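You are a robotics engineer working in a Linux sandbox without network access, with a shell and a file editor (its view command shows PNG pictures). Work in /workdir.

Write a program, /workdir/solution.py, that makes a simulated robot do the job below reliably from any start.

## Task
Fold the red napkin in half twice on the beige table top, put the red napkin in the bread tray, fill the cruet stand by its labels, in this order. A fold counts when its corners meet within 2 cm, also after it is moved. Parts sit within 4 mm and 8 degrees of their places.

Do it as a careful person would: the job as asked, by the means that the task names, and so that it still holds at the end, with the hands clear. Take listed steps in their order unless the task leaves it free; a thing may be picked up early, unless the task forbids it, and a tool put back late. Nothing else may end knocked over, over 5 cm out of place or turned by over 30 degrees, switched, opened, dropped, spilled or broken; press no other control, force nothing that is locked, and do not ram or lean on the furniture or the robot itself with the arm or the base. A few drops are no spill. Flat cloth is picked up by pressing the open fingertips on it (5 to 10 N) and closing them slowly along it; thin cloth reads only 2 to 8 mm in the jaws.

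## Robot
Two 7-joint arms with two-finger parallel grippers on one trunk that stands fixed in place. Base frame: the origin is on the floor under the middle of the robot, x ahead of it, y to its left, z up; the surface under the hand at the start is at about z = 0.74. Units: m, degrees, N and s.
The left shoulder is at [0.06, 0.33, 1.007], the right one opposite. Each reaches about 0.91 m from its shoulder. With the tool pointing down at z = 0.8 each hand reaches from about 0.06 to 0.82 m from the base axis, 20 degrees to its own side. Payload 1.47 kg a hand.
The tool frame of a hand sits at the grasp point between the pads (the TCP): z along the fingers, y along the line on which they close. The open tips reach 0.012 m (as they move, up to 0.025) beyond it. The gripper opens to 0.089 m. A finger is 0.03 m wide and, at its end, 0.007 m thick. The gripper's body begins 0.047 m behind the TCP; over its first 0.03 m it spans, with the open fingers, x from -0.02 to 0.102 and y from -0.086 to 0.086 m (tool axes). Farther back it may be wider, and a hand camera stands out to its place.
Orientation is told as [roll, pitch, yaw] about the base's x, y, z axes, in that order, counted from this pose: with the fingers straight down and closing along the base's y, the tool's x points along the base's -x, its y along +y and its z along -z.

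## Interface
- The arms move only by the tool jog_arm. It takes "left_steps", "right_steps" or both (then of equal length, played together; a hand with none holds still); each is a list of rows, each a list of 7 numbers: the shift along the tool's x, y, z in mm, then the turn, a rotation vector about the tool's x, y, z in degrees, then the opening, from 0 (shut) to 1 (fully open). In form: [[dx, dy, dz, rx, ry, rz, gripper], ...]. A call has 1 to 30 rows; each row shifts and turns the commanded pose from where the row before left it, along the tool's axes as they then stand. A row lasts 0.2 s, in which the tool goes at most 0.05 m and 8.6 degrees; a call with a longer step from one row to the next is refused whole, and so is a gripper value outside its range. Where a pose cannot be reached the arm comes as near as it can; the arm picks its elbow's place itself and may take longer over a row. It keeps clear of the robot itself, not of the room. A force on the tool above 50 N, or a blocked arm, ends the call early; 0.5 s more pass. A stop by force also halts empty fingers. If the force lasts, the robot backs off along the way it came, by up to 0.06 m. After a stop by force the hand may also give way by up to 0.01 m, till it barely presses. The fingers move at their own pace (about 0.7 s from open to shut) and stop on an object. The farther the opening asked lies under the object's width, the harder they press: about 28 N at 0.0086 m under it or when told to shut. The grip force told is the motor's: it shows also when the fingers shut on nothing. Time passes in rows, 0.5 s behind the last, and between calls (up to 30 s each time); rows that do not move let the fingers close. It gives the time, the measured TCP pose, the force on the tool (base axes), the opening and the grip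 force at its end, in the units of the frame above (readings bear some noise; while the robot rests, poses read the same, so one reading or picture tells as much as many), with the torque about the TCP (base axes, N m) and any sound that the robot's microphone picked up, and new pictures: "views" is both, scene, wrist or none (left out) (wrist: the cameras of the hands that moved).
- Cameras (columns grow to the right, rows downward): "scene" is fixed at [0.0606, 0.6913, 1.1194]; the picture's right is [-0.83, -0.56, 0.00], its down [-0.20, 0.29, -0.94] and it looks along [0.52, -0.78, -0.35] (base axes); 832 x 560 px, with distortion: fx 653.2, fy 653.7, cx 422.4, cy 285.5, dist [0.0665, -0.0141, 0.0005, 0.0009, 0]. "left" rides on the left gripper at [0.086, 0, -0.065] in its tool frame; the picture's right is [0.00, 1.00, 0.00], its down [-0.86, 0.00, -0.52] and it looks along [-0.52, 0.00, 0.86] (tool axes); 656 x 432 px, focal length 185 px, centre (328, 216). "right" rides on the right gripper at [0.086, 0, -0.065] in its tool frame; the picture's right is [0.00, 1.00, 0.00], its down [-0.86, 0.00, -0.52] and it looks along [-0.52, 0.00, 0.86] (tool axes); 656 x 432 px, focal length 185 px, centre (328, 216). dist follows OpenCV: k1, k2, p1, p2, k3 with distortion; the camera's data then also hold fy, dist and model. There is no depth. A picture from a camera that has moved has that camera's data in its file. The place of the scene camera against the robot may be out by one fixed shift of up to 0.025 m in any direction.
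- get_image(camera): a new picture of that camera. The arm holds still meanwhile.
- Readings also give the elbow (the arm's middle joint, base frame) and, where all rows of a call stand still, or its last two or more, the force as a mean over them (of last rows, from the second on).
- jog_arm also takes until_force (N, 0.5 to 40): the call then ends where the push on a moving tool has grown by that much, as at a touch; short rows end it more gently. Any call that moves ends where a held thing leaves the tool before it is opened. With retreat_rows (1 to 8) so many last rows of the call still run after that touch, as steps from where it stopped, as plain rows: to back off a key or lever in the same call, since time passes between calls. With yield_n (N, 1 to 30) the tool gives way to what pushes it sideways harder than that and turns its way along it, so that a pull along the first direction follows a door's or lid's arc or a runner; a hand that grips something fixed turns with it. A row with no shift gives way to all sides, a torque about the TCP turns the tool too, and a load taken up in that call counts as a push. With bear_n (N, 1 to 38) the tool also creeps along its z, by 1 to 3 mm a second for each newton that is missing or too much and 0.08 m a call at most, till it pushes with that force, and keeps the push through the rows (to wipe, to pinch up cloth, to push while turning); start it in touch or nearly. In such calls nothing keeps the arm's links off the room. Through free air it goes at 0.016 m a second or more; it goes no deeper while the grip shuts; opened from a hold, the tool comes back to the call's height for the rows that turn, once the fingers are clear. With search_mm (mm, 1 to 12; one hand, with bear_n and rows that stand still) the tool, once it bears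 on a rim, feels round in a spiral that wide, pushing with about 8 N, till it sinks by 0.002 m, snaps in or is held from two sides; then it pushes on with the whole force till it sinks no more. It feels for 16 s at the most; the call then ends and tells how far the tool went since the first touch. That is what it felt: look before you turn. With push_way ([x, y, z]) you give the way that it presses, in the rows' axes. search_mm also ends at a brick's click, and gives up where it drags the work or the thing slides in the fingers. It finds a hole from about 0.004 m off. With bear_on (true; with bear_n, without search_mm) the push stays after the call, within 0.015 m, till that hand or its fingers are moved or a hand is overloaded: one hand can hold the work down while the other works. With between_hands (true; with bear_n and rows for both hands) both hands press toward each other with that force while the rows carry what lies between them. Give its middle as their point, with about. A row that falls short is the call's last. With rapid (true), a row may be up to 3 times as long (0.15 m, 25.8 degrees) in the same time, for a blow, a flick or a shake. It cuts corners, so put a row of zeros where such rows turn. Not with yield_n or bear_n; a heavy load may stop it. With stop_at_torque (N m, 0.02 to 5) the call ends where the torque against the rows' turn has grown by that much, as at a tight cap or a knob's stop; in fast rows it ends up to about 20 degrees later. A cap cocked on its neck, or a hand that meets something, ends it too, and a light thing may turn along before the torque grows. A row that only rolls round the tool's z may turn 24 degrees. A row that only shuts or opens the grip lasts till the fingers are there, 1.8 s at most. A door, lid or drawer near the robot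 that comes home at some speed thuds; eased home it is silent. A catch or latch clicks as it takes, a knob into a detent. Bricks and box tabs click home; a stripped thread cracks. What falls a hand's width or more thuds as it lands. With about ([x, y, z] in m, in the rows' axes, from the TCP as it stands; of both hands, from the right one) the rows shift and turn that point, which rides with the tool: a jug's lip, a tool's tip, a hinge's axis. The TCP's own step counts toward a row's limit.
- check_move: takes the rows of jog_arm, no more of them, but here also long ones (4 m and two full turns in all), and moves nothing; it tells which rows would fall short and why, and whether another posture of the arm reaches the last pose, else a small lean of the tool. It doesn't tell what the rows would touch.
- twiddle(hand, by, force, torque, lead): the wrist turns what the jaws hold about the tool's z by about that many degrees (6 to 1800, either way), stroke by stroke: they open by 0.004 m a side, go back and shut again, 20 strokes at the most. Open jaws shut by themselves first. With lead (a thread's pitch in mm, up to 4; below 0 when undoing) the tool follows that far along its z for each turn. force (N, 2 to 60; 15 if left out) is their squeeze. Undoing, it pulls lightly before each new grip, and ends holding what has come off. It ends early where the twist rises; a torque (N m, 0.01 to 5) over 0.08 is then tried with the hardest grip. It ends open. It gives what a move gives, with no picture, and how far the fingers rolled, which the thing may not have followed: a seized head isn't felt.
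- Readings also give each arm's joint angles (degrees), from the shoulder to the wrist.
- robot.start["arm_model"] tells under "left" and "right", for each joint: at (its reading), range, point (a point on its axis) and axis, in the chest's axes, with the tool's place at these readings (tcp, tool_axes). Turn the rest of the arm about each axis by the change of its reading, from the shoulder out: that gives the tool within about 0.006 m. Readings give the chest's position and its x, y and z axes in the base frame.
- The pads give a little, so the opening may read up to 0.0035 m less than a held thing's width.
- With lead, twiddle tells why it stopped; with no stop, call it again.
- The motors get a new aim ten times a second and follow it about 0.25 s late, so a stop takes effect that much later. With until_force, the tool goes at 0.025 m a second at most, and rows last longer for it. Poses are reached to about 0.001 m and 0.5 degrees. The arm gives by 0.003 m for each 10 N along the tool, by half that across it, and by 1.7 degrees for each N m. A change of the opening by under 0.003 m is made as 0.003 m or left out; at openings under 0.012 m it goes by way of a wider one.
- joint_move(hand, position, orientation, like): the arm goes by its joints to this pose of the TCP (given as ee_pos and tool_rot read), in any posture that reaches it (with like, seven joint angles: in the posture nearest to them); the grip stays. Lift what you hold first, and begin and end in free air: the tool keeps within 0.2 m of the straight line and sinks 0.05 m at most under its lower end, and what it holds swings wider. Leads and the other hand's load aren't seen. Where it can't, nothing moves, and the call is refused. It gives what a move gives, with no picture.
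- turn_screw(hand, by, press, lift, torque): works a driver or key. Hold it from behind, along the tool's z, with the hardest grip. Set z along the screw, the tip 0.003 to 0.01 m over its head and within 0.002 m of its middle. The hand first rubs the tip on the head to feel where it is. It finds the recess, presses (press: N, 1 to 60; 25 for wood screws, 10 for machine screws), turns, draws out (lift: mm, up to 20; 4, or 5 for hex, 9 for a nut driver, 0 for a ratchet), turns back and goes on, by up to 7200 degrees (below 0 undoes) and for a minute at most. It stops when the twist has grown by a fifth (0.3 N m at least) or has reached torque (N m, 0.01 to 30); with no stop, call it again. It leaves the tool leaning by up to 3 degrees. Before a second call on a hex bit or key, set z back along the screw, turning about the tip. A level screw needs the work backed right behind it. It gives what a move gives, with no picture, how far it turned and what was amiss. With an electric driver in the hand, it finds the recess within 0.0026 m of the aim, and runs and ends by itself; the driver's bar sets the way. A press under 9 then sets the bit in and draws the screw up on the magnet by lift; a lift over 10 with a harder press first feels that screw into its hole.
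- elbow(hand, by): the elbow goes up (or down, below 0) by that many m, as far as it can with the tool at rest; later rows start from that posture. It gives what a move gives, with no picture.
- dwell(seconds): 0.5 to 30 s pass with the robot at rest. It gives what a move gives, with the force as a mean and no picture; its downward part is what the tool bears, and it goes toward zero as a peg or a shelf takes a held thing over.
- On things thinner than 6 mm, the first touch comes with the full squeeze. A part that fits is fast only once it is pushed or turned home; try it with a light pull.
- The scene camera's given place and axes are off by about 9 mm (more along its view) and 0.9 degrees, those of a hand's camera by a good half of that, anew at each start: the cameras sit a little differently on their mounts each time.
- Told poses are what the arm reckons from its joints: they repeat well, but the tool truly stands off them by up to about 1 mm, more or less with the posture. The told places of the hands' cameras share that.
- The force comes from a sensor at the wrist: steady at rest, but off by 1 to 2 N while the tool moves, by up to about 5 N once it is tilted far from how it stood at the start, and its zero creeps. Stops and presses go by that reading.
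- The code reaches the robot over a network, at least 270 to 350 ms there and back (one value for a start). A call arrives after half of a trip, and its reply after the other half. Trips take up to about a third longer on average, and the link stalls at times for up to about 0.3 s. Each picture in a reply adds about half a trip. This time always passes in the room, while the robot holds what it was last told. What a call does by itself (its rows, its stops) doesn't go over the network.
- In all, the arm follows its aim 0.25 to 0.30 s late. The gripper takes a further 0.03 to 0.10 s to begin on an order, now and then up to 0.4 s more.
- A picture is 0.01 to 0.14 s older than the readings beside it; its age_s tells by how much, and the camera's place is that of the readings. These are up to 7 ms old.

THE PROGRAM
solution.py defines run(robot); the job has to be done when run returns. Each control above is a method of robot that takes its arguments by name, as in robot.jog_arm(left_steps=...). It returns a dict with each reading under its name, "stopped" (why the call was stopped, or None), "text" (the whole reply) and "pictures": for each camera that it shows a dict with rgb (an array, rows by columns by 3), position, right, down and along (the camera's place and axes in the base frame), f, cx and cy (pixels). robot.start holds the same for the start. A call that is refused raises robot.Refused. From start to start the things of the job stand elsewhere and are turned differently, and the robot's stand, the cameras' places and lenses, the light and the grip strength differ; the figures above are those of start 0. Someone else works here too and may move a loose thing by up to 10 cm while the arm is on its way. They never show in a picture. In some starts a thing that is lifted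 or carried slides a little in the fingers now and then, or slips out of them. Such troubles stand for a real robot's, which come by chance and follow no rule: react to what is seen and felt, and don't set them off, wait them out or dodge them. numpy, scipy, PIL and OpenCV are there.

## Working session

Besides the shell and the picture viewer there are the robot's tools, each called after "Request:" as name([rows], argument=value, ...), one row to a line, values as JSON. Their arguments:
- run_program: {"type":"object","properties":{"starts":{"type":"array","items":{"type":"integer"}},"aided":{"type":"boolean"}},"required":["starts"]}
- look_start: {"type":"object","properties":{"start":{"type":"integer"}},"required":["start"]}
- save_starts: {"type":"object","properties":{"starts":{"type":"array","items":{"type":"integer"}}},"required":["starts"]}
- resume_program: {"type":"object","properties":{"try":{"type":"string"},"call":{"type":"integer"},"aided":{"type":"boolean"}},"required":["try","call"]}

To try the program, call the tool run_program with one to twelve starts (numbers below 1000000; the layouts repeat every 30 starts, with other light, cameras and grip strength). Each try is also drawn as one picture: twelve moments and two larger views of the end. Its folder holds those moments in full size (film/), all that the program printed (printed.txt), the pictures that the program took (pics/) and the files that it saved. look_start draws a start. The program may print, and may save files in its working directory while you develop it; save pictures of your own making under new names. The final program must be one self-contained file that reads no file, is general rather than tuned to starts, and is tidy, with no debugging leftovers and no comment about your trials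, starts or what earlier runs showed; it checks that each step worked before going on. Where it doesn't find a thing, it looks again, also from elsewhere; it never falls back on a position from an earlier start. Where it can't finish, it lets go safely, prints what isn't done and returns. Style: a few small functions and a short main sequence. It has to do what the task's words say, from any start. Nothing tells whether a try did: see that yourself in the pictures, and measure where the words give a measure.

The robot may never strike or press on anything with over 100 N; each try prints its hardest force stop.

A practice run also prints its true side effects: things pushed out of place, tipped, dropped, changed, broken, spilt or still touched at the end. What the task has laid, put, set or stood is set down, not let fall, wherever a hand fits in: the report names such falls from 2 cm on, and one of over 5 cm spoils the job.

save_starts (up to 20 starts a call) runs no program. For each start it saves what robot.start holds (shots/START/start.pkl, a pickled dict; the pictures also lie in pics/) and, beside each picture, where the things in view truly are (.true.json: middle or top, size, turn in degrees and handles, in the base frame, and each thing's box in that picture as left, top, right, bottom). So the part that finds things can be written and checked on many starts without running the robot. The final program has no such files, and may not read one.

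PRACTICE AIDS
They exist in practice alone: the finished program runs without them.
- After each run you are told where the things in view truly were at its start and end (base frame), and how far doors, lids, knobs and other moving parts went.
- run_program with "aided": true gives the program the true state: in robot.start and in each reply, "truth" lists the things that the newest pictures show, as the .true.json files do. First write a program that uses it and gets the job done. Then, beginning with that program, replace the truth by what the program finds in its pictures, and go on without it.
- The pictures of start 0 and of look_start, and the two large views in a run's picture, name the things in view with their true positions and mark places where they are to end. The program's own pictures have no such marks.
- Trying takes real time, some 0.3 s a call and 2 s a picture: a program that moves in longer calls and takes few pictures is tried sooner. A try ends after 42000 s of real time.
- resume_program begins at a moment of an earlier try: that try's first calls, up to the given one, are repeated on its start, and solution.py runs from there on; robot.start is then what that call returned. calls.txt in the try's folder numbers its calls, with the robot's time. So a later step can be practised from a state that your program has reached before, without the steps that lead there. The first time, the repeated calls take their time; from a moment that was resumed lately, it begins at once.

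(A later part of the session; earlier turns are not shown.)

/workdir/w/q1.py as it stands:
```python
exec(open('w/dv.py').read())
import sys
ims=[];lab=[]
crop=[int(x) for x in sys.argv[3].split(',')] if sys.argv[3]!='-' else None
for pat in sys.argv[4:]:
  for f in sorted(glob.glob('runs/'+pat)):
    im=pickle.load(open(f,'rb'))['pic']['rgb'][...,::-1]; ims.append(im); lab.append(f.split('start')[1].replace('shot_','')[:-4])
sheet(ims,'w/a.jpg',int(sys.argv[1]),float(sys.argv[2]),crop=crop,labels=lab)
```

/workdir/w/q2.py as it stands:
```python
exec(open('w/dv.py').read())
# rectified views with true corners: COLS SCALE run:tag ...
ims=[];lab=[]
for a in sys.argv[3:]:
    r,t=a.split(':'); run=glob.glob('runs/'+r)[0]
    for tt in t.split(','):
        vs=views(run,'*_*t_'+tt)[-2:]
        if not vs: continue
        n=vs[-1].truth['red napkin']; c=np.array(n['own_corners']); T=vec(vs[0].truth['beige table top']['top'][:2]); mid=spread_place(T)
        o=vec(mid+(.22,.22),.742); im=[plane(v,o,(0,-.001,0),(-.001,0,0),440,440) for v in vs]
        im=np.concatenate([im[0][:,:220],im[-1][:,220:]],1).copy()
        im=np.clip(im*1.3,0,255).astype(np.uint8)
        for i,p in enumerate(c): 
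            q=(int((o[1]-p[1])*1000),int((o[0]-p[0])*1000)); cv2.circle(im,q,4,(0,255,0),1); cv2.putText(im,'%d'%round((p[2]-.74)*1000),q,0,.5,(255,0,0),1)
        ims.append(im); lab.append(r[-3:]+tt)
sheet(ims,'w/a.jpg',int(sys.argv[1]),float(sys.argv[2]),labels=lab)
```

```bash
cd /workdir; python3 w/g1.py '025*' '026*' '027*' '028*' '029*' | grep -v -E 'hang|taken|slid' | cut -c1-110 | head -150; ls w/*.py | tr '\n' ' '
```

```text
025_start135
   -: near[-0 14 ] far[  8 -20 ]
   pinched: near[11 2 ] far[  9 -20 ]
   half(154): fT[-24 -13 1 ] nB[104 9 59 ] nT[112 9 70 ]
   laid(44): fT[-24 -11 0 ] nB[ 5 -1 2 ] nT[18 1 3 ]
   -(28): fT[-24 -15 0 ] nB[-13 -4 1 ] nT[-12 -3 3 ]
   pinched(18): fT[ -8 -15 -3 ] nB[-1 -6 6 ] nT[-2 -3 10 ]
   laid(42): fT[ -2 -41 0 ] nB[  8 -40 10 ] nT[  8 -37 14 ]
   tray(26): fT[-11 -24 0 ] nB[-13 -18 0 ] nT[-12 -16 1 ]
025_start38
   -: near[ -0 -44 ] far[-4 -3 ]
   pinched: near[  2 -43 ] far[-7 -2 ]
   half(163): fT[-6 -1 25 ] nB[127 26 -65 ] nT[112 2 -62 ]
   laid(59): fT[-12 0 16 ] nB[43 7 -2 ] nT[ 29 -16 -2 ]
   -(32): fT[-12 3 6 ] nB[17 13 -1 ] nT[ 11 -14 -1 ]
   pinched(27): fT[ -1 8 -12 ] nB[  1 4 -16 ] nT[ -0 -17 -21 ]
   laid(28): fT[  4 8 -12 ] nB[  3 3 -17 ] nT[ -6 -16 -21 ]
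   tray(33): fT[-1 2 -6 ] nB[  2 7 -17 ] nT[-20 -17 -12 ]
025_start45
   -: near[ 0 50 ] far[-3 -3 ]
   pinched: near[11 42 ] far[-2 -3 ]
   half(176): fT[ 62 -17 0 ] nB[136 -84 74 ] nT[148 -43 77 ]
   laid(74): fT[59 -9 0 ] nB[ 62 -41 3 ] nT[70 2 5 ]
   -(62): fT[ 52 -26 -1 ] nB[ 36 -49 10 ] nT[ 58 -14 0 ]
   pinched(47): fT[ 20 -23 -19 ] nB[  9 -44 -12 ] nT[ 31 -15 -18 ]
   laid(98): fT[ 25 94 -12 ] nB[16 40 15 ] nT[20 79 1 ]
   tray(98): fT[26 95 -9 ] nB[18 41 19 ] nT[21 81 3 ]
025_start79
   -: near[-4 14 ] far[  5 -18 ]
   pinched: near[28 7 ] far[  6 -17 ]
   -: near[-3 9 ] far[  6 -17 ]
   pinched: near[9 4 ] far[  6 -17 ]
   half(134): fT[-66 -21 0 ] nB[46 12 49 ] nT[46 12 66 ]
   laid(77): fT[-75 -14 1 ] nB[-17 -7 2 ] nT[-29 -6 2 ]
   -(80): fT[-79 -14 1 ] nB[-16 -6 2 ] nT[-63 -8 6 ]
   pinched(38): fT[-23 -20 21 ] nB[-11 -4 2 ] nT[-16 -6 34 ]
   laid(178): fT[-112 -138 9 ] nB[-107 -117 -1 ] nT[-111 -123 22 ]
   tray: near[-27 -4 ] far[-179 -124 ]
025_start8
   -: near[ 11 -38 ] far[  7 -25 ]
   pinched: near[ 13 -38 ] far[-10 -10 ]
   half(165): fT[27 50 70 ] nB[156 53 1 ] nT[120 74 0 ]
   laid(162): fT[75 62 -4 ] nB[136 89 -6 ] nT[ 83 103 -6 ]
   -(166): fT[93 67 7 ] nB[141 87 -5 ] nT[ 88 103 -5 ]
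   pinched(128): fT[85 53 23 ] nB[91 76 14 ] nT[86 95 8 ]
   laid(92): fT[ 78 -10 12 ] nB[92 9 1 ] nT[82 23 6 ]
   tray(123): fT[83 -7 13 ] nB[123 7 -6 ] nT[86 26 6 ]
025_start98
   -: near[-5 6 ] far[  0 -13 ]
   pinched: near[-0 1 ] far[  3 -12 ]
   half: near[-45 -54 ] far[-58 58 ]
   laid: near[-95 -72 ] far[-69 48 ]
   -: near[-97 -79 ] far[-78 33 ]
   pinched(154): fT[-12 21 4 ] nB[118 99 0 ] nT[13 23 1 ]
   -: near[-104 -77 ] far[-80 30 ]
   pinched(163): fT[-20 13 6 ] nB[118 100 0 ] nT[12 24 1 ]
026_start128
   -: near[-5 9 ] far[-0 12 ]
   pinched: near[-2 5 ] far[-4 6 ]
   laid(77): fT[-28 -43 0 ] nB[-32 14 0 ] nT[-34 -62 0 ]
   -(79): fT[-32 -42 0 ] nB[-34 19 0 ] nT[-39 -59 0 ]
   stack0(79): fT[-32 -42 0 ] nB[-34 19 0 ] nT[-39 -59 0 ]
   stack1(79): fT[-32 -42 0 ] nB[-34 19 0 ] nT[-39 -59 0 ]
   pinched(74): fT[-45 -10 0 ] nB[-17 36 0 ] nT[-47 -33 0 ]
   laid: near[ 64 -47 ] far[-205 -7 ]
   tray: near[ 63 -47 ] far[-204 -2 ]
026_start139
   -: near[4 6 ] far[ 7 10 ]
   pinched: near[7 4 ] far[1 9 ]
   laid(193): fT[ -53 -186 5 ] nB[-126 -34 0 ] nT[ -40 -180 0 ]
   -(196): fT[ -56 -188 4 ] nB[-130 -35 0 ] nT[ -43 -183 0 ]
   stack0(196): fT[ -56 -188 4 ] nB[-130 -35 0 ] nT[ -43 -183 0 ]
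   stack1(196): fT[ -56 -188 4 ] nB[-130 -35 0 ] nT[ -43 -183 0 ]
   pinched: near[  32 -132 ] far[-102 -178 ]
   laid: near[-205 24 ] far[-60 -21 ]
   tray: near[-236 23 ] far[-84 -4 ]
026_start158
   -: near[-15 -34 ] far[ -9 -29 ]
   pinched: near[  7 -47 ] far[ -4 -31 ]
   laid(102): fT[  4 -49 0 ] nB[-15 52 0 ] nT[-25 1 0 ]
   -(103): fT[ 12 -46 0 ] nB[-18 52 0 ] nT[-27 1 0 ]
   stack0(103): fT[ 12 -46 0 ] nB[-18 52 0 ] nT[-27 1 0 ]
   stack1(103): fT[ 12 -46 0 ] nB[-18 52 0 ] nT[-27 1 0 ]
   pinched(109): fT[ 30 -44 0 ] nB[-35 42 16 ] nT[-14 -3 0 ]
   again(111): fT[ 18 -48 0 ] nB[-33 50 0 ] nT[-22 0 0 ]
   pinched(117): fT[ 44 -42 0 ] nB[-48 29 15 ] nT[-10 -4 0 ]
   again(117): fT[ 29 -45 0 ] nB[-52 39 0 ] nT[-30 -3 0 ]
   tray(117): fT[ 29 -45 0 ] nB[-52 39 0 ] nT[-30 -3 0 ]
026_start165
   -: near[  5 -18 ] far[ 5 10 ]
   pinched: near[  4 -18 ] far[ 9 15 ]
   -: near[  4 -18 ] far[ 9 15 ]
   pinched: near[  3 -18 ] far[ 9 20 ]
   laid(90): fT[37 70 9 ] nB[-11 -7 0 ] nT[30 70 1 ]
   -(89): fT[37 67 9 ] nB[-11 -7 0 ] nT[30 69 1 ]
   stack0(89): fT[37 67 9 ] nB[-11 -7 0 ] nT[30 69 1 ]
   stack1(89): fT[37 67 9 ] nB[-11 -7 0 ] nT[30 69 1 ]
   pinched(83): fT[64 39 -3 ] nB[-8 1 12 ] nT[54 47 -7 ]
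   laid(70): fT[-54 -25 -1 ] nB[13 -6 7 ] nT[-44 -38 0 ]
   tray(63): fT[-17 -52 0 ] nB[ 13 -10 2 ] nT[ -6 -63 4 ]
026_start169
   -: near[-5 -2 ] far[ 8 -1 ]
   pinched: near[-5 -4 ] far[-2 -1 ]
   laid(200): fT[  5 -56 -4 ] nB[-47 135 -5 ] nT[  7 -57 -5 ]
   -: near[  52 -195 ] far[  1 -60 ]
   stack0: near[  52 -195 ] far[  1 -60 ]
   stack1: near[  52 -195 ] far[  1 -60 ]
   pinched(194): fT[-41 -55 0 ] nB[-44 137 -5 ] nT[-41 -57 -4 ]
   laid: near[ 151 -142 ] far[-168 46 ]
   tray: near[ 152 -143 ] far[-167 45 ]
026_start195
   -: near[ 6 -4 ] far[  1 -14 ]
   pinched: near[ 6 -4 ] far[ -3 -11 ]
   -: near[ 6 -4 ] far[ -2 -10 ]
   pinched: near[10 -2 ] far[-4 -7 ]
   laid(76): fT[-27 52 0 ] nB[  8 -15 0 ] nT[-48 33 0 ]
   -(74): fT[-27 48 0 ] nB[  9 -16 0 ] nT[-49 30 0 ]
   stack0(74): fT[-27 48 0 ] nB[  9 -16 0 ] nT[-49 30 0 ]
   stack1(74): fT[-27 48 0 ] nB[  9 -16 0 ] nT[-49 30 0 ]
   pinched(65): fT[-25 38 14 ] nB[18 -8 -2 ] nT[-33 -1 21 ]
   laid(64): fT[-27 58 6 ] nB[-39 9 0 ] nT[-40 21 11 ]
   tray(65): fT[-12 64 0 ] nB[-49 19 0 ] nT[-45 29 0 ]
027_start248
   -: near[-3 2 ] far[  2 -18 ]
   pinched: near[ 0 -2 ] far[  8 -12 ]
   -: near[ 0 -2 ] far[  7 -12 ]
   pinched: near[ 4 -4 ] far[14 -5 ]
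   laid(50): fT[20 2 -5 ] nB[ 8 4 -7 ] nT[-25 -18 -6 ]
   -(50): fT[19 -1 -4 ] nB[ 7 2 -6 ] nT[-27 -21 -5 ]
   pinched(49): fT[12 32 -2 ] nB[ 6 22 -4 ] nT[ 17 -17 -4 ]
   laid(39): fT[16 35 3 ] nB[14 34 -2 ] nT[26 19 -4 ]
   tray(39): fT[15 36 3 ] nB[13 35 -2 ] nT[25 19 -3 ]
   probed(38): fT[14 35 -1 ] nB[11 35 -4 ] nT[22 18 -4 ]
027_start255
   -: near[-20 -25 ] far[1 1 ]
   pinched: near[-21 -25 ] far[-11 -11 ]
   -: near[-21 -24 ] far[-12 -12 ]
   pinched: near[-26 -21 ] far[-16 -15 ]
   laid(51): fT[-16 -20 0 ] nB[-51 -2 2 ] nT[-7 -1 0 ]
   -(52): fT[-17 -20 0 ] nB[-52 -2 3 ] nT[-7 -2 0 ]
   pinched(51): fT[  8 -24 0 ] nB[-24 -44 4 ] nT[-2 -6 0 ]
   laid(53): fT[  7 -30 -6 ] nB[-32 7 -4 ] nT[-0 2 -4 ]
   tray(53): fT[  7 -29 -6 ] nB[-32 7 -4 ] nT[ 0 3 -4 ]
   probed(57): fT[  7 -33 -3 ] nB[-35 7 -2 ] nT[-1 1 -2 ]
027_start259
   -: near[-1 13 ] far[1 4 ]
   pinched: near[-1 12 ] far[-8 -0 ]
   -: near[ 0 11 ] far[-7 -1 ]
   pinched: near[9 7 ] far[-14 -5 ]
   laid(40): fT[-14 -7 0 ] nB[-15 11 0 ] nT[-40 0 0 ]
w/c1.py w/c2.py w/c3.py w/c4.py w/cal.py w/cl.py w/dv.py w/e1.py w/e2.py w/e3.py w/e4.py w/ed.py w/f1.py w/f2.py w/f3.py w/f4.py w/f_cloth_026.py w/f_cloth_027.py w/f_cloth_drape.py w/f_cloth_mid.py w/f_cloth_old.py w/g1.py w/g2.py w/g3.py w/k1.py w/k2.py w/k3.py w/k4.py w/k5.py w/kin0.py w/lay.py w/lib0.py w/lib1.py w/map.py w/n1.py w/n2.py w/n3.py w/n4.py w/n5.py w/n6.py w/n7.py w/n8.py w/q1.py w/q2.py w/q3.py w/q4.py w/r1.py w/r2.py w/r3.py w/r4.py w/r5.py w/s1.py w/s2.py w/sheet.py w/sum.py w/t1.py w/t2.py w/v1.py w/v10.py w/v11.py w/v12.py w/v13.py w/v14.py w/v15.py w/v16.py w/v2.py w/v3.py w/v4.py w/v5.py w/v6.py w/v7.py w/v8.py w/v9.py w/view.py w/x1.py w/x2.py w/x3.py w/x4.py w/x5.py w/x6.py w/x7.py w/x8.py 
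```

```bash
cd /workdir; python3 w/g1.py '028*' '029*' | grep -v -E 'hang|taken|slid' | cut -c1-110 | head -150; cat runs/030_start639/log.txt | sed -n '/ROUND F1/,$p' | cut -c1-220 | head -40
```

```text
028_start368
   -: near[-1 -6 ] far[4 3 ]
   pinched: near[ -3 -10 ] far[1 6 ]
   laid(28): fT[0 9 0 ] nB[-22 9 0 ] nT[ -4 -11 0 ]
   -(28): fT[1 8 0 ] nB[-22 8 0 ] nT[ -3 -12 0 ]
028_start375
   -: near[ 0 -2 ] far[-0 4 ]
   pinched: near[ 0 -2 ] far[-0 8 ]
   laid(14): fT[-1 12 -1 ] nB[-1 2 -1 ] nT[-12 6 -1 ]
   -(15): fT[-2 14 0 ] nB[-1 2 -1 ] nT[-13 5 -1 ]
028_start379
   -: near[4 5 ] far[ 0 -9 ]
   pinched: near[-11 -6 ] far[  7 -21 ]
   laid(94): fT[ 23 -53 12 ] nB[-26 27 3 ] nT[ -4 -24 1 ]
   -(94): fT[ 21 -53 11 ] nB[-29 26 3 ] nT[ -8 -25 3 ]
028_start398
   -: near[ 5 -4 ] far[ -0 -10 ]
   pinched: near[ 5 -4 ] far[ -6 -13 ]
   laid(59): fT[ -4 -14 -1 ] nB[-59 1 -7 ] nT[-55 -3 -3 ]
   free(73): fT[ -7 -15 -2 ] nB[-72 5 -11 ] nT[-69 2 -5 ]
   stroked(84): fT[ 70 -39 25 ] nB[23 -4 5 ] nT[24 -7 9 ]
   -(84): fT[ 70 -39 25 ] nB[23 -4 5 ] nT[24 -7 9 ]
028_start405
   -: near[ 6 -5 ] far[  3 -11 ]
   pinched: near[ 6 -4 ] far[  6 -11 ]
   laid(69): fT[ 11 -12 -12 ] nB[-50 -36 -17 ] nT[-48 -46 -15 ]
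   free(73): fT[ 10 -14 0 ] nB[-54 -42 -4 ] nT[-53 -51 -2 ]
   stroked(56): fT[ 40 -15 28 ] nB[  3 -42 -1 ] nT[  1 -47 6 ]
   -(56): fT[ 40 -15 28 ] nB[  3 -42 -1 ] nT[  1 -47 6 ]
028_start409
   -: near[-4 -6 ] far[ -0 -30 ]
028_start428
   -: near[ -4 -10 ] far[-3 -9 ]
   -: near[ -4 -10 ] far[-4 -8 ]
028_start435
   -: near[ 4 -1 ] far[-1 -9 ]
   pinched: near[ 7 -2 ] far[-2 19 ]
   -: near[ 6 -2 ] far[-2 -9 ]
028_start458
   -: near[-1 11 ] far[  0 -15 ]
   pinched: near[1 7 ] far[14 14 ]
   laid(170): fT[-119 121 -2 ] nB[-134 67 -9 ] nT[-132 74 -8 ]
   free(165): fT[-126 106 8 ] nB[-129 68 -8 ] nT[-128 75 -6 ]
   stroked(147): fT[-120 85 3 ] nB[-124 59 -8 ] nT[-122 66 -7 ]
   -(147): fT[-120 85 3 ] nB[-124 59 -8 ] nT[-122 66 -7 ]
028_start465
   -: near[-3 -7 ] far[-1 9 ]
   pinched: near[  4 -15 ] far[-22 28 ]
   laid(186): fT[-147 114 0 ] nB[-134 37 -1 ] nT[-131 22 -1 ]
   free(185): fT[-143 118 4 ] nB[-130 35 -1 ] nT[-127 21 -1 ]
   stroked(175): fT[-119 129 2 ] nB[-117 44 -2 ] nT[-115 27 -2 ]
   -(175): fT[-119 129 2 ] nB[-117 44 -2 ] nT[-115 27 -2 ]
028_start469
   -: near[29 19 ] far[ -2 -11 ]
   pinched: near[27 20 ] far[ -6 -16 ]
   laid(73): fT[-37 -1 -14 ] nB[-12 23 -14 ] nT[16 48 -7 ]
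   free(73): fT[-20 -28 0 ] nB[ 6 33 0 ] nT[-15 43 17 ]
   stroked(71): fT[-20 -28 0 ] nB[ 6 33 0 ] nT[-15 42 16 ]
ROUND F1 call 168 area 0.493 [0.338 0.149 0.32  0.157] [[0.35, 0.037], [0.652, 0.187], [0.579, 0.318], [0.289, 0.181]]
  NAP  [[0.579, 0.325, 0.742], [0.583, 0.321, 0.741], [0.287, 0.183, 0.741], [0.292, 0.187, 0.743]] top 0.758 mm [  6   7 318 320 325 327]
MID left [0.289 0.181] [0.579 0.318] [[0.502, 0.104], [0.437, 0.242]] {'left': [0.445, 0.225, 0.767, 115.191, -0.0, 0.0], 'right': [0.496, 0.118, 0.767, -64.809, -3.405, 7.239]}
#171 t409.7 wall3514 pinched left [  0.446   0.226   0.781 115.2    -0.085   0.181] q [  5.   8.  10. 144.  -3.  29. 132.] F [0.1, -0.2, 0.1] w 0.0032
#171 t409.7 wall3514 pinched right [  0.496   0.119   0.781 -64.614  -3.293   7.403] q [ 56.  42. -15.  90.  24.  48.  93.] F [-0.4, -0.3, -0.3] w 0.0043
  NAP mid [[0.567, 0.316, 0.741], [0.571, 0.312, 0.741], [0.305, 0.199, 0.741], [0.313, 0.205, 0.742]] top 0.772 mm [  6  10 277 279 287 289]
SHRINK 0.027 [[ 0.15   0.029]
 [-0.143  0.037]]
#176 t415.1 wall3646 hang left [  0.569   0.287   0.937 115.2    -0.085   0.181] q [ -0.   9.   5. 111.  -1.  60. 121.] F [0.0, -0.1, -0.3] w 0.0032
#176 t415.1 wall3646 hang right [  0.615   0.176   0.935 -64.558   7.597  17.268] q [ 48.  50. -15.  55.  23.  60.  96.] F [-0.4, -0.1, -0.6] w 0.0028
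  NAP hang [[0.56, 0.315, 0.761], [0.557, 0.308, 0.758], [0.547, 0.312, 0.758], [0.542, 0.315, 0.774]] top 0.926 mm [ 8 11 14 17 22 23]
#180 t420.2 wall3755 layA left [  0.38    0.196   0.772 115.2     0.037  -0.314] q [  9.   1.  14. 154.  -0.  24. 138.] F [-0.2, 0.0, 0.4] w 0.0032
#180 t420.2 wall3755 layA right [  0.429   0.091   0.771 -65.     -3.296   7.069] q [ 61.  32. -15. 109.  25.  39.  94.] F [-0.2, 0.1, 1.3] w 0.0028
  NAP layA [[0.507, 0.286, 0.745], [0.509, 0.281, 0.745], [0.504, 0.284, 0.744], [0.48, 0.283, 0.741]] top 0.766 mm [ 4  5  6 24 27 29]
#182 t425.6 wall3803 hang left [  0.568   0.288   0.937 115.099   0.144   0.399] q [  0.   9.   5. 111.  -1.  60. 121.] F [0.5, -1.9, -0.2] w 0.0032
#182 t425.6 wall3803 hang right [  0.616   0.173   0.935 -64.673   7.45   17.388] q [ 48.  50. -15.  56.  24.  60.  95.] F [-1.2, 1.6, -0.6] w 0.0028
  NAP hang [[0.561, 0.316, 0.761], [0.56, 0.308, 0.758], [0.556, 0.317, 0.759], [0.55, 0.316, 0.773]] top 0.927 mm [ 5  9 10 15 16 20]
#186 t430.0 wall3868 layB left [  0.378   0.199   0.772 115.1     0.037  -0.314] q [  9.   1.  14. 155.   0.  24. 137.] F [0.5, -0.9, 0.3] w 0.0032
#186 t430.0 wall3868 layB right [  0.431   0.088   0.771 -65.114  -3.228   7.432] q [ 62.  32. -16. 110.  26.  39.  93.] F [-0.3, 1.0, 1.2] w 0.0028
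  NAP layB [[0.507, 0.286, 0.745], [0.51, 0.28, 0.746], [0.505, 0.283, 0.744], [0.48, 0.283, 0.741]] top 0.765 mm [ 4  6  7 25 27 31]
#188 t435.2 wall3913 hang left [  0.569   0.288   0.937 115.6    -0.133   0.047] q [  0.   9.   4. 111.  -1.  60. 121.] F [0.1, -0.2, -0.1] w 0.0032
#188 t435.2 wall3913 hang right [  0.616   0.174   0.934 -64.661   7.359  17.346] q [ 48.  50. -16.  55.  24.  61.  95.] F [-0.4, -0.2, -0.5] w 0.0028
  NAP hang [[0.562, 0.317, 0.761], [0.561, 0.31, 0.758], [0.558, 0.319, 0.759], [0.552, 0.318, 0.773]] top 0.927 mm [ 5  8 10 15 16 19]
#190 t438.7 wall3952 shaken left [  0.569   0.289   0.936 115.6    -0.133   0.047] q [  1.   9.   4. 111.  -1.  60. 121.] F [0.2, 0.1, -0.2] w 0.0032
#190 t438.7 wall3952 shaken right [  0.616   0.175   0.934 -64.661   7.359  17.346] q [ 49.  50. -18.  55.  26.  61.  94.] F [-0.1, 0.1, -0.4] w 0.0028
  NAP shaken [[0.555, 0.314, 0.761], [0.552, 0.307, 0.758], [0.549, 0.315, 0.758], [0.546, 0.315, 0.772]] top 0.926 mm [ 7  8  9 14 14 17]
#194 t443.0 wall4025 layD left [  0.378   0.198   0.771 115.      0.      0.   ] q [ 10.   1.  13. 155.  -1.  24. 138.] F [0.3, 0.1, 0.3] w 0.0032
#194 t443.0 wall4025 layD right [  0.431   0.088   0.771 -64.614  -3.207   7.222] q [ 64.  33. -18. 109.  27.  40.  92.] F [-0.1, -0.4, 1.1] w 0.0028
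  NAP layD [[0.507, 0.286, 0.745], [0.51, 0.28, 0.745], [0.506, 0.284, 0.744], [0.481, 0.283, 0.741]] top 0.764 mm [ 2  6  7 25 26 29]
  NAP freed [[0.507, 0.286, 0.745], [0.51, 0.28, 0.745], [0.506, 0.284, 0.744], [0.481, 0.283, 0.741]] top 0.764 mm [ 2  6  7 25 26 29]
#201 t461.4 wall4315 iron left [ 0.51   0.291  0.767 70.3   -2.73  -7.626] q [ -0.  18.   3. 130.  12.  34.  62.] F [-0.6, -0.2, 2.9] w 0.0196
  NAP ironed [[0.508, 0.291, 0.747], [0.511, 0.288, 0.744], [0.506, 0.287, 0.743], [0.484, 0.288, 0.741]] top 0.764 mm [ 5  5  6 22 25 27]
#208 t477.5 wall4585 nipping left [ 0.507  0.262  0.768 70.     0.282 -0.103] q [  7.  17.   2. 133.  -1.  30.  79.] F [0.0, -0.1, 5.3] w 0.0043
#208 t477.5 wall4585 nipping right [  0.431   0.088   0.771 -64.707  -3.285   7.185] q [ 64.  33. -18. 109.  27.  40.  92.] F [0.0, -0.1, 0.6] w 0.0028
  NAP nipping [[0.516, 0.283, 0.768], [0.51, 0.272, 0.763], [0.509, 0.273, 0.75], [0.504, 0.28, 0.741]] top 0.772 mm [12 13 13 22 24 30]
  NAP nipped0 [[0.514, 0.284, 0.768], [0.517, 0.279, 0.757], [0.516, 0.282, 0.748], [0.496, 0.285, 0.741]] top 0.768 mm [10 12 20 21 27 32]
#216 t496.0 wall4904 nipping left [ 0.51   0.257  0.767 70.4    0.256  0.121] q [  8.  18.   2. 132.  -1.  30.  81.] F [-0.5, 0.3, 5.2] w 0.0043
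#216 t496.0 wall4904 nipping right [  0.431   0.088   0.771 -64.707  -3.285   7.185] q [ 64.  33. -18. 109.  27.  40.  92.] F [-0.3, -0.2, 0.7] w 0.0028
  NAP nipping [[0.518, 0.282, 0.772], [0.513, 0.267, 0.777], [0.516, 0.281, 0.753], [0.518, 0.275, 0.741]] top 0.78 mm [14 17 19 28 32 37]
  NAP nipped1 [[0.512, 0.287, 0.771], [0.515, 0.275, 0.772], [0.515, 0.281, 0.759], [0.515, 0.277, 0.741]] top 0.777 mm [12 14 14 18 31 32]
```

```bash
cd /workdir; for r in runs/01[2-9]* runs/02[0-4]*; do echo $r $(grep -o 't[0-9.]* wall[0-9]*' $r/log.txt | sed -n '1p;$p' | tr '\n' ' '); done; head -5 runs/024*/calls.txt; ls runs/030_start639 | head -20; which gcc g++ cc clang; python3 -c "import mujoco" ; python3 -c "import numba"; nproc
```

```text
runs/012_start15 t38.4 wall598 t281.0 wall3028
runs/012_start19 t29.1 wall238 t221.0 wall2346
runs/012_start38 t34.5 wall452 t211.9 wall2372
runs/012_start45 t35.1 wall408 t165.2 wall1892
runs/012_start49 t33.3 wall367 t208.8 wall2801
runs/012_start8 t27.5 wall269 t196.9 wall2271
runs/013_start38 t165.9 wall1883 t183.1 wall2129
runs/014_start38 t177.9 wall62 t215.6 wall223
runs/015_start15
runs/015_start8
runs/016_start38 t174.5 wall45 t174.5 wall45
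runs/017_start38 t182.5 wall115 t208.2 wall234
runs/018_start105 t38.5 wall265 t330.4 wall3594
runs/018_start109 t30.1 wall128 t226.6 wall2034
runs/018_start68 t34.4 wall193 t219.2 wall1929
runs/018_start75 t35.0 wall202 t290.8 wall2706
runs/018_start79 t30.8 wall129 t195.2 wall1727
runs/018_start98 t27.4 wall117 t221.5 wall2183
runs/019_start79 t174.7 wall1923 t188.9 wall2329
runs/020_start79 t174.8 wall61 t187.6 wall173
runs/021_start79 t174.8 wall43 t189.4 wall280
runs/022_start79 t184.1 wall155 t194.1 wall268
runs/023_start79 t184.6 wall161 t201.6 wall502
runs/024_start79 t184.4 wall174 t201.7 wall519
1 5.8 s joint_move
2 6.2 s get_image
3 9.0 s joint_move
4 10.9 s joint_move
5 12.2 s joint_move
calls.txt
film
film.png
log.txt
pics
printed.txt
shot_002_left_cal.pkl
shot_003_left_cal.pkl
shot_006_right_cal.pkl
shot_009_left_survey6.pkl
shot_010_right_survey6.pkl
shot_012_left_survey6.pkl
shot_013_right_survey6.pkl
shot_015_left_survey6.pkl
shot_016_right_survey6.pkl
shot_020_left_herbs-low.pkl
shot_032_left_herbs-done.pkl
shot_036_left_survey32.pkl
shot_037_right_survey32.pkl
shot_039_left_survey32.pkl
2which: no gcc in (/usr/local/sbin:/usr/local/bin:/usr/sbin:/usr/bin:/sbin:/bin)
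which: no g++ in (/usr/local/sbin:/usr/local/bin:/usr/sbin:/usr/bin:/sbin:/bin)
which: no cc in (/usr/local/sbin:/usr/local/bin:/usr/sbin:/usr/bin:/sbin:/bin)
which: no clang in (/usr/local/sbin:/usr/local/bin:/usr/sbin:/usr/bin:/sbin:/bin)
Traceback (most recent call last):
  File "<string>", line 1, in <module>
    import numba
ModuleNotFoundError: No module named 'numba'
```

```bash
cd /workdir; python3 w/sum.py '030*' 1 | sed 's/ #[0-9]*//g' | cut -c1-600; for r in runs/030*; do echo $r $(grep -E 'ROOM' $r/log.txt) $(grep -o 't[0-9.]* wall[0-9]*' $r/log.txt | sed -n '1p;$p' | tr '\n' ' '); done
```

```text
030_start630  |R0 a0.179 T w31 w24  |R1 a0.331 H w31 w24  |R2 a0.359 H w19 w19  |R3 a0.801 H w29 w19  |R4 a0.817 H w24 w19  |R5 a0.979 [311 332 d450/455] H w24 w19  |R6 a1.022 [322 331 d457/464] H w19 w19 laid[29 36]  |RF1 a0.52 [6 7] w108 w91 <run_path>.Failed: the napkin is not in sight pepper-done[5 7] herbs-done[5 7] oil-done[5 7] vinegar-done[5 7] salt-done[5 7] salt-done[5 7]
030_start631  |R0 a0.203 T w32 w20  |R1 a0.408 T w15 w20  |R2 a0.679 T w20 w20  |R3 a0.375 T w20 w25  |R4 a0.381 H w32 w20  |R5 a0.953 [266 331 d435/451] H w25 w25  |R6 a1.008 [308 330 d456/460] H w20 w25  |R7 a1.035 [318 336 d459/470] H w20 w20 laid[21 22]  |RF1 a0.492 [4 15] w20 w32 mid[12 15]  |RF2 a0.499 [7 12] w32 w27 mid[6 13] hang<8 18 34> layA<5 8 42> hang<8 21 25> layB<5 8 41> hang<8 21 30> shaken<8 20 29> layD<5 8 39> freed<5 8 40> ironed<7 38 74> STOP:n row 1 (right hand): the force on the tool passed its limit at 190 N <run_path>.Failed: the napkin is not in sight
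030_start632 REFUSED joint_move it found no way there; nothing moved REFUSED joint_move it found no way there; nothing moved REFUSED joint_move it found no way there; nothing moved REFUSED joint_move it found no way there; nothing moved REFUSED joint_move it found no way there; nothing moved REFUSED joint_move it found no way there; nothing moved SHORT [('right', array([  0.466,  -0.032,   1.056, -90.276,   2.093,   REFUSED joint_move it found no way there; nothing moved REFUSED joint_move it found no way there; nothing moved REFUSED joint_move it found no way there; nothing moved SHORT [('rig
030_start633  |R0 a0.18 T w16 w16  |R1 a0.539 H w19 w24  |R2 a0.94 [304 322 d419/467] H w19 w24  |R3 a1.016 [311 330 d439/471] H w19 w27  |R4 a0.968 [305 328 d426/469] H w97 w19  |R5 a0.93 H w65 w24  |R6 a0.882 H w24 w24  |R7 a0.966 [289 322 d436/450] H w19 w19 <run_path>.Failed: the napkin does not lie flat STOP:n row 3 (left hand): it sank and bears again, or is held from two side <run_path>.Failed: out of sight or reach: salt, vinegar
030_start635  |R0 a0.285 T w25 w21  |R1 a0.556 H w25 w21  |R2 a0.857 [263 333 d397/469] H w21 w21  |R3 a0.942 [300 332 d449/453] H w87 w21  |R4 a0.98 [294 331 d447/460] H w21 w25 laid[32 36]  |RF1 a0.519 [13 14] w21 w29 mid[9 12] hang<32 33 96> layA<19 34 62> hang<16 21 80> layB<13 26 61> hang<12 21 74> shaken<11 29 78> layD<16 39 79> freed<16 39 79> SHORT [('left', array([ 0.546,  0.224,  0.851, 69.498, -1.721,  0.537] ironed<44 68 137> SHORT [('left', array([ 0.558,  0.235,  0.777, 72.499,  1.461, -0.356] SHORT [('left', array([ 0.561,  0.239,  0.777, 72.994,  1.838, -0.144] nipped1<47 69 13
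030_start639  |R0 a0.197 T w41 w20  |R1 a0.316 H w24 w24  |R2 a0.451 H w32 w20  |R3 a0.471 T w0 w20  |R4 a0.465 H w20 w24  |R5 a0.667 H w24 w24  |R6 a0.979 [314 334 d451/468] H w20 w24  |R7 a1.011 [316 333 d449/472] H w20 w24 laid[17 28]  |RF1 a0.493 [6 7] w32 w43 mid[6 10] hang<8 11 23> layA<4 5 29> hang<5 9 20> layB<4 6 31> hang<5 8 19> shaken<7 8 17> layD<2 6 29> freed<2 6 29> ironed<5 5 27> nipping<12 13 30> nipped0<10 12 32> nipping<14 17 37> nipped1<12 14 32>  |RF2 a0.215 <10 12 31> slid<8 12 25> w60 w888 taken<8 10 24> hang<7 8 22> laid<7 9 23> tray<6 9 23>
030_start641  |R0 a0.213 T w26 w99  |R1 a0.629 H w19 w83  |R2 a0.947 [310 330 d447/458] H STOP:n row 16 (left hand): the force on the tool passed its limit at 51 N ( STOP:n row 1 (left hand): the held thing left the tool; the commanded pose w0 w19  |R3 a0.893 [285 329 d425/444] H w19 w6  |R4 a0.904 [283 330 d426/455] H w19 w19  |R5 a0.91 [301 329 d449/450] H w96 w19  |R6 a0.887 H w26 w26  |R7 a0.884 [277 331 d418/439] H w19 w19 <run_path>.Failed: the napkin does not lie flat STOP:n row 3 (right hand): it sank and bears again, or is held from two sid
030_start643  |R0 a0.198 T w24 w89  |R1 a0.354 T w24 w19  |R2 a0.34 T w36 w17 STOP:n row 12 (right hand): the held thing left the tool; the commanded pos  |R3 a0.199 H w36 w43  |R4 a0.252 H w101 w65  |R5 a0.265 T w19 w24  |R6 a0.222 H w19 w24  |R7 a0.55 H w19 w48 <run_path>.Failed: the napkin does not lie flat SHORT [('right', array([  0.606,  -0.162,   0.821, -88.002,   0.486,  
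030_start647  |R0 a0.17 T w20 w24  |R1 a0.524 H w24 w20 SHORT [('left', array([ 0.651,  0.359,  0.808, 90.   ,  0.1  , -0.1  ]  |R2 a0.988 [304 331 d448/453] H w24 w20  |R3 a1.011 [323 333 d460/465] H w20 w24 laid[20 26]  |RF1 a0.51 [3 6] w20 w27 <run_path>.Failed: the napkin is not in sight salt-done[7 13] salt-done[7 13] pepper-done[7 13] STOP:n row 3 (left hand): it sank and bears again, or is held from two side herbs-done[7 13] oil-done[7 13] vinegar-done[7 13]
030_start650  |R0 a0.211 T w21 w21  |R1 a0.58 H w24 w28  |R2 a1.012 [310 326 d450/456] H w21 w115  |R3 a1.019 [313 330 d457/458] H w21 w21  |R0 a1.011 [261 334 d396/465] H w21 w21  |R1 a0.975 [278 331 d400/460] H STOP:n row 9 (left hand): the force on the tool passed its limit at 70 N (t  |R2 a0.978 [278 331 d405/462] H w21 w21 STOP:n row 2 (right hand): the arm was blocked; the commanded pose is now t STOP:n row 2 (right hand): the arm was blocked (forearm on something outsid STOP:n row 2 (right hand): the arm was blocked (forearm on something outsid  |R3 a0.954 [268 304 d365/452] H STOP:n ro
030_start652 <run_path>.Failed: the cruet stand or the bread tray is not in sight <run_path>.Failed: the cruet stand or the bread tray is not in sight
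030_start655  |R0 a0.228 T w21 w25  |R1 a0.514 H w21 w25  |R2 a0.889 [291 320 d425/448] H w21 w21  |R3 a0.832 H w21 w21  |R4 a0.947 [281 327 d401/463] H w15 w21  |R5 a0.876 H w21 w21  |R6 a0.947 [270 323 d383/462] H w21 w21  |R7 a0.896 H w25 w40 <run_path>.Failed: the napkin does not lie flat
runs/030_start630 ROOM t 56.2 t56.2 wall221 t482.1 wall3421
runs/030_start631 ROOM t 91.3 t62.3 wall245 t431.5 wall4407
runs/030_start632 ROOM t 24.2 t119.6 wall452 t347.4 wall1143
runs/030_start633 ROOM t 83.0 t59.4 wall238 t605.9 wall3863
runs/030_start635 ROOM t 62.1 t62.1 wall252 t341.5 wall3770
runs/030_start639 ROOM t 145.1 t68.7 wall282 t554.2 wall5628
runs/030_start641 ROOM t 67.5 t67.5 wall264 t605.0 wall3671
runs/030_start643 ROOM t 82.4 t59.2 wall241 t627.4 wall4515
runs/030_start647 ROOM t 103.4 t57.0 wall230 t440.8 wall2629
runs/030_start650 ROOM t 61.9 t61.9 wall248 t650.7 wall4249
runs/030_start652 sc=make_room(rig,survey(rig)); log('ROOM t',rig.reading['time'])
runs/030_start655 ROOM t 91.6 t66.6 wall271 t606.3 wall3831
```

```bash
cd /workdir; python3 w/q2.py 4 1 '030_start633:look2,look3,look4,look7' '030_start655:look2,look4,look6,look7' '030_start650:look0,look1,look2,look3'
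```

```text
(no output)
```

View /workdir/w/a.jpg

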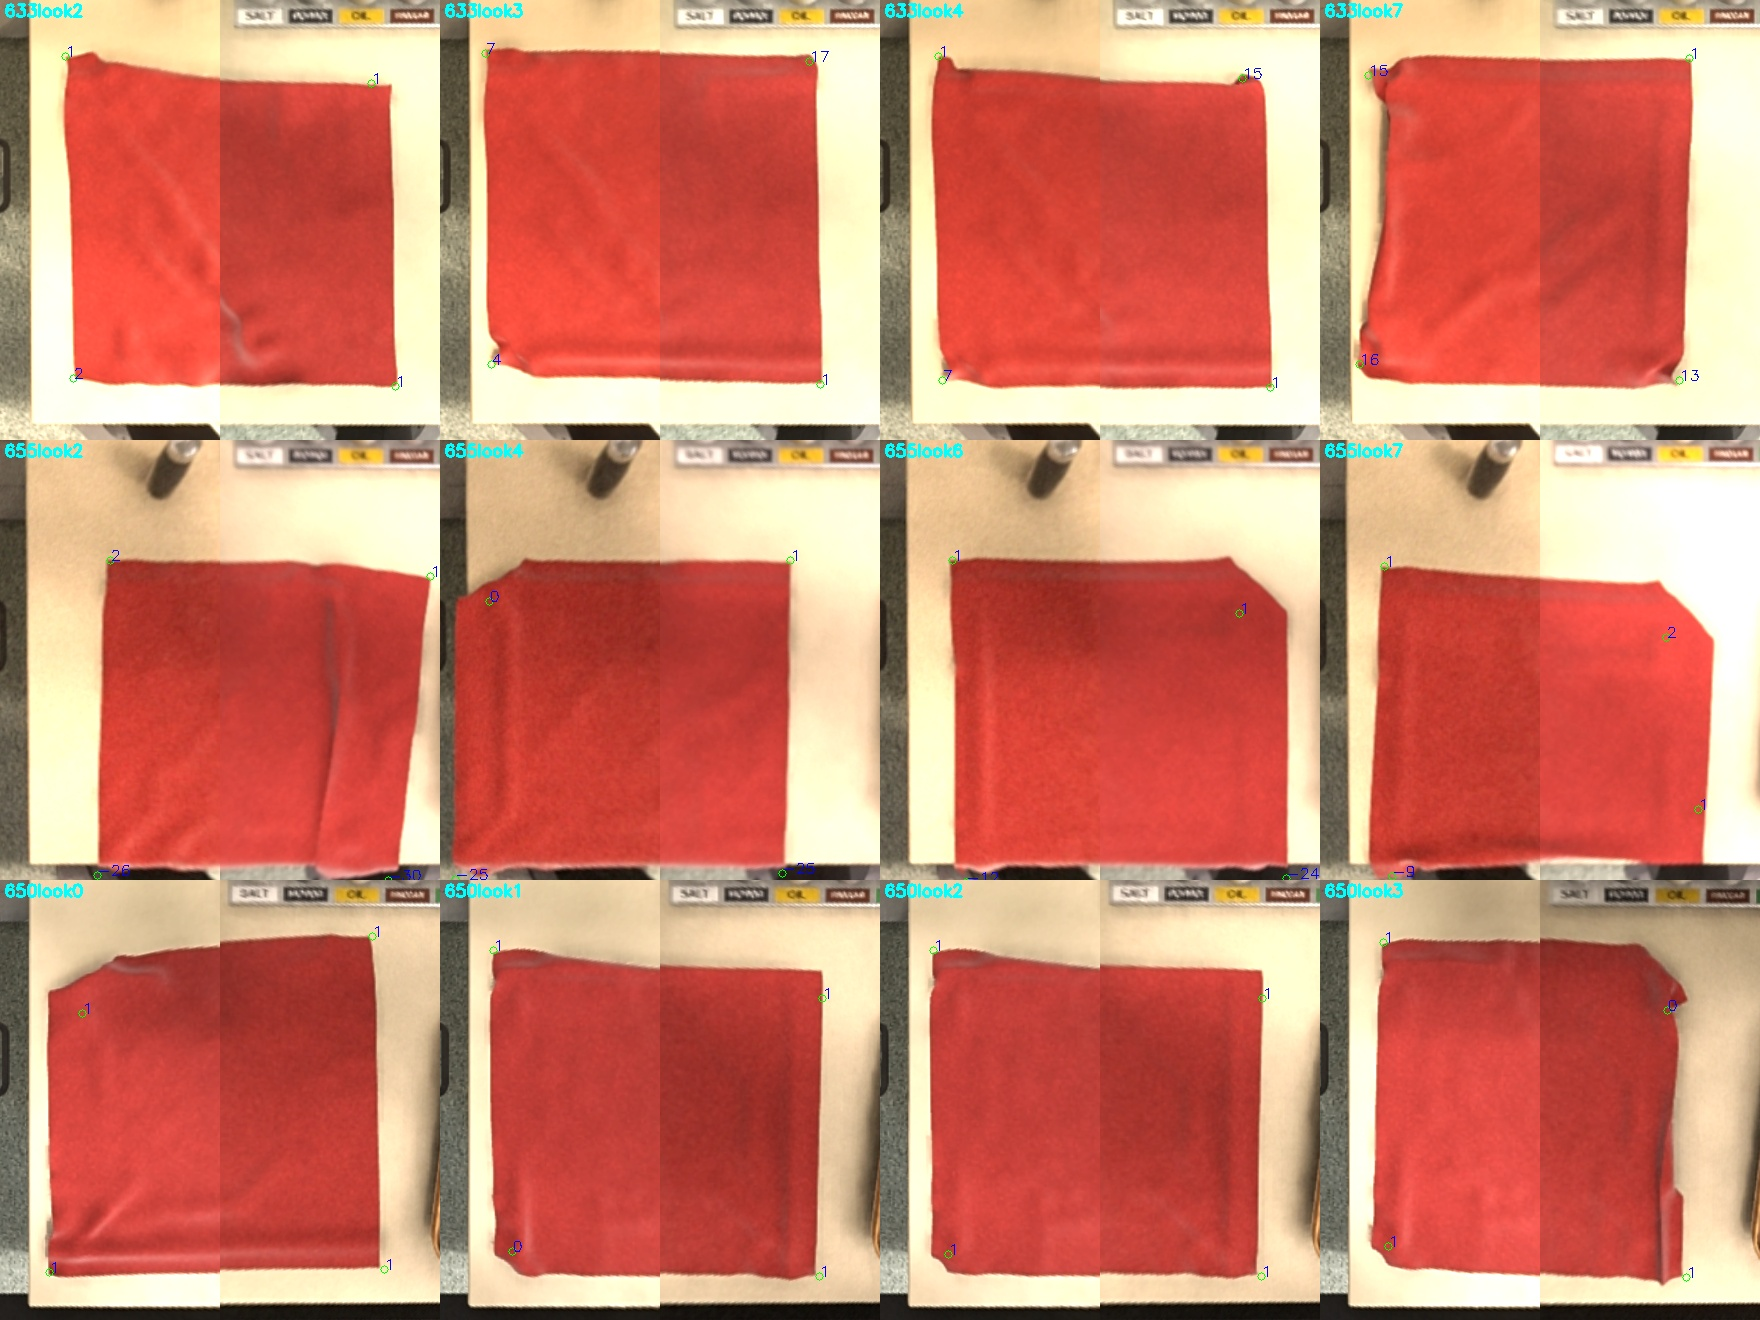

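```bash
cd /workdir; ls runs/030_start639/ | grep -E 'freed|ironed|lay|mid|F1|F2|tray|slid|half|laid' | tr '\n' ' '; python3 w/q1.py 3 0.9 - '030_start639/shot_*left_freed.pkl' '030_start639/shot_*left_layA.pkl' '030_start639/shot_*right_layA.pkl' '030_start639/shot_*left_mid.pkl' '030_start639/shot_*left_lookF1.pkl' '030_start639/shot_*left_tray.pkl' '030_start631/shot_*t_freed.pkl' '030_start631/shot_*left_layA.pkl' '030_start631/shot_*right_layA.pkl'
```

```text
shot_158_left_half.pkl shot_159_right_half.pkl shot_161_left_laid.pkl shot_162_right_laid.pkl shot_166_left_lookF1.pkl shot_167_right_lookF1.pkl shot_168_scene_lookF1.pkl shot_172_left_mid.pkl shot_173_right_mid.pkl shot_174_scene_mid.pkl shot_178_left_layA.pkl shot_179_right_layA.pkl shot_180_scene_layA.pkl shot_184_left_layB.pkl shot_185_right_layB.pkl shot_186_scene_layB.pkl shot_192_left_layD.pkl shot_193_right_layD.pkl shot_194_scene_layD.pkl shot_198_left_freed.pkl shot_199_scene_freed.pkl shot_204_left_ironed.pkl shot_205_scene_ironed.pkl shot_226_left_lookF2.pkl shot_227_right_lookF2.pkl shot_228_scene_lookF2.pkl shot_234_left_slid.pkl shot_242_left_laid.pkl shot_246_left_tray.pkl shot_247_scene_tray.pkl 
```

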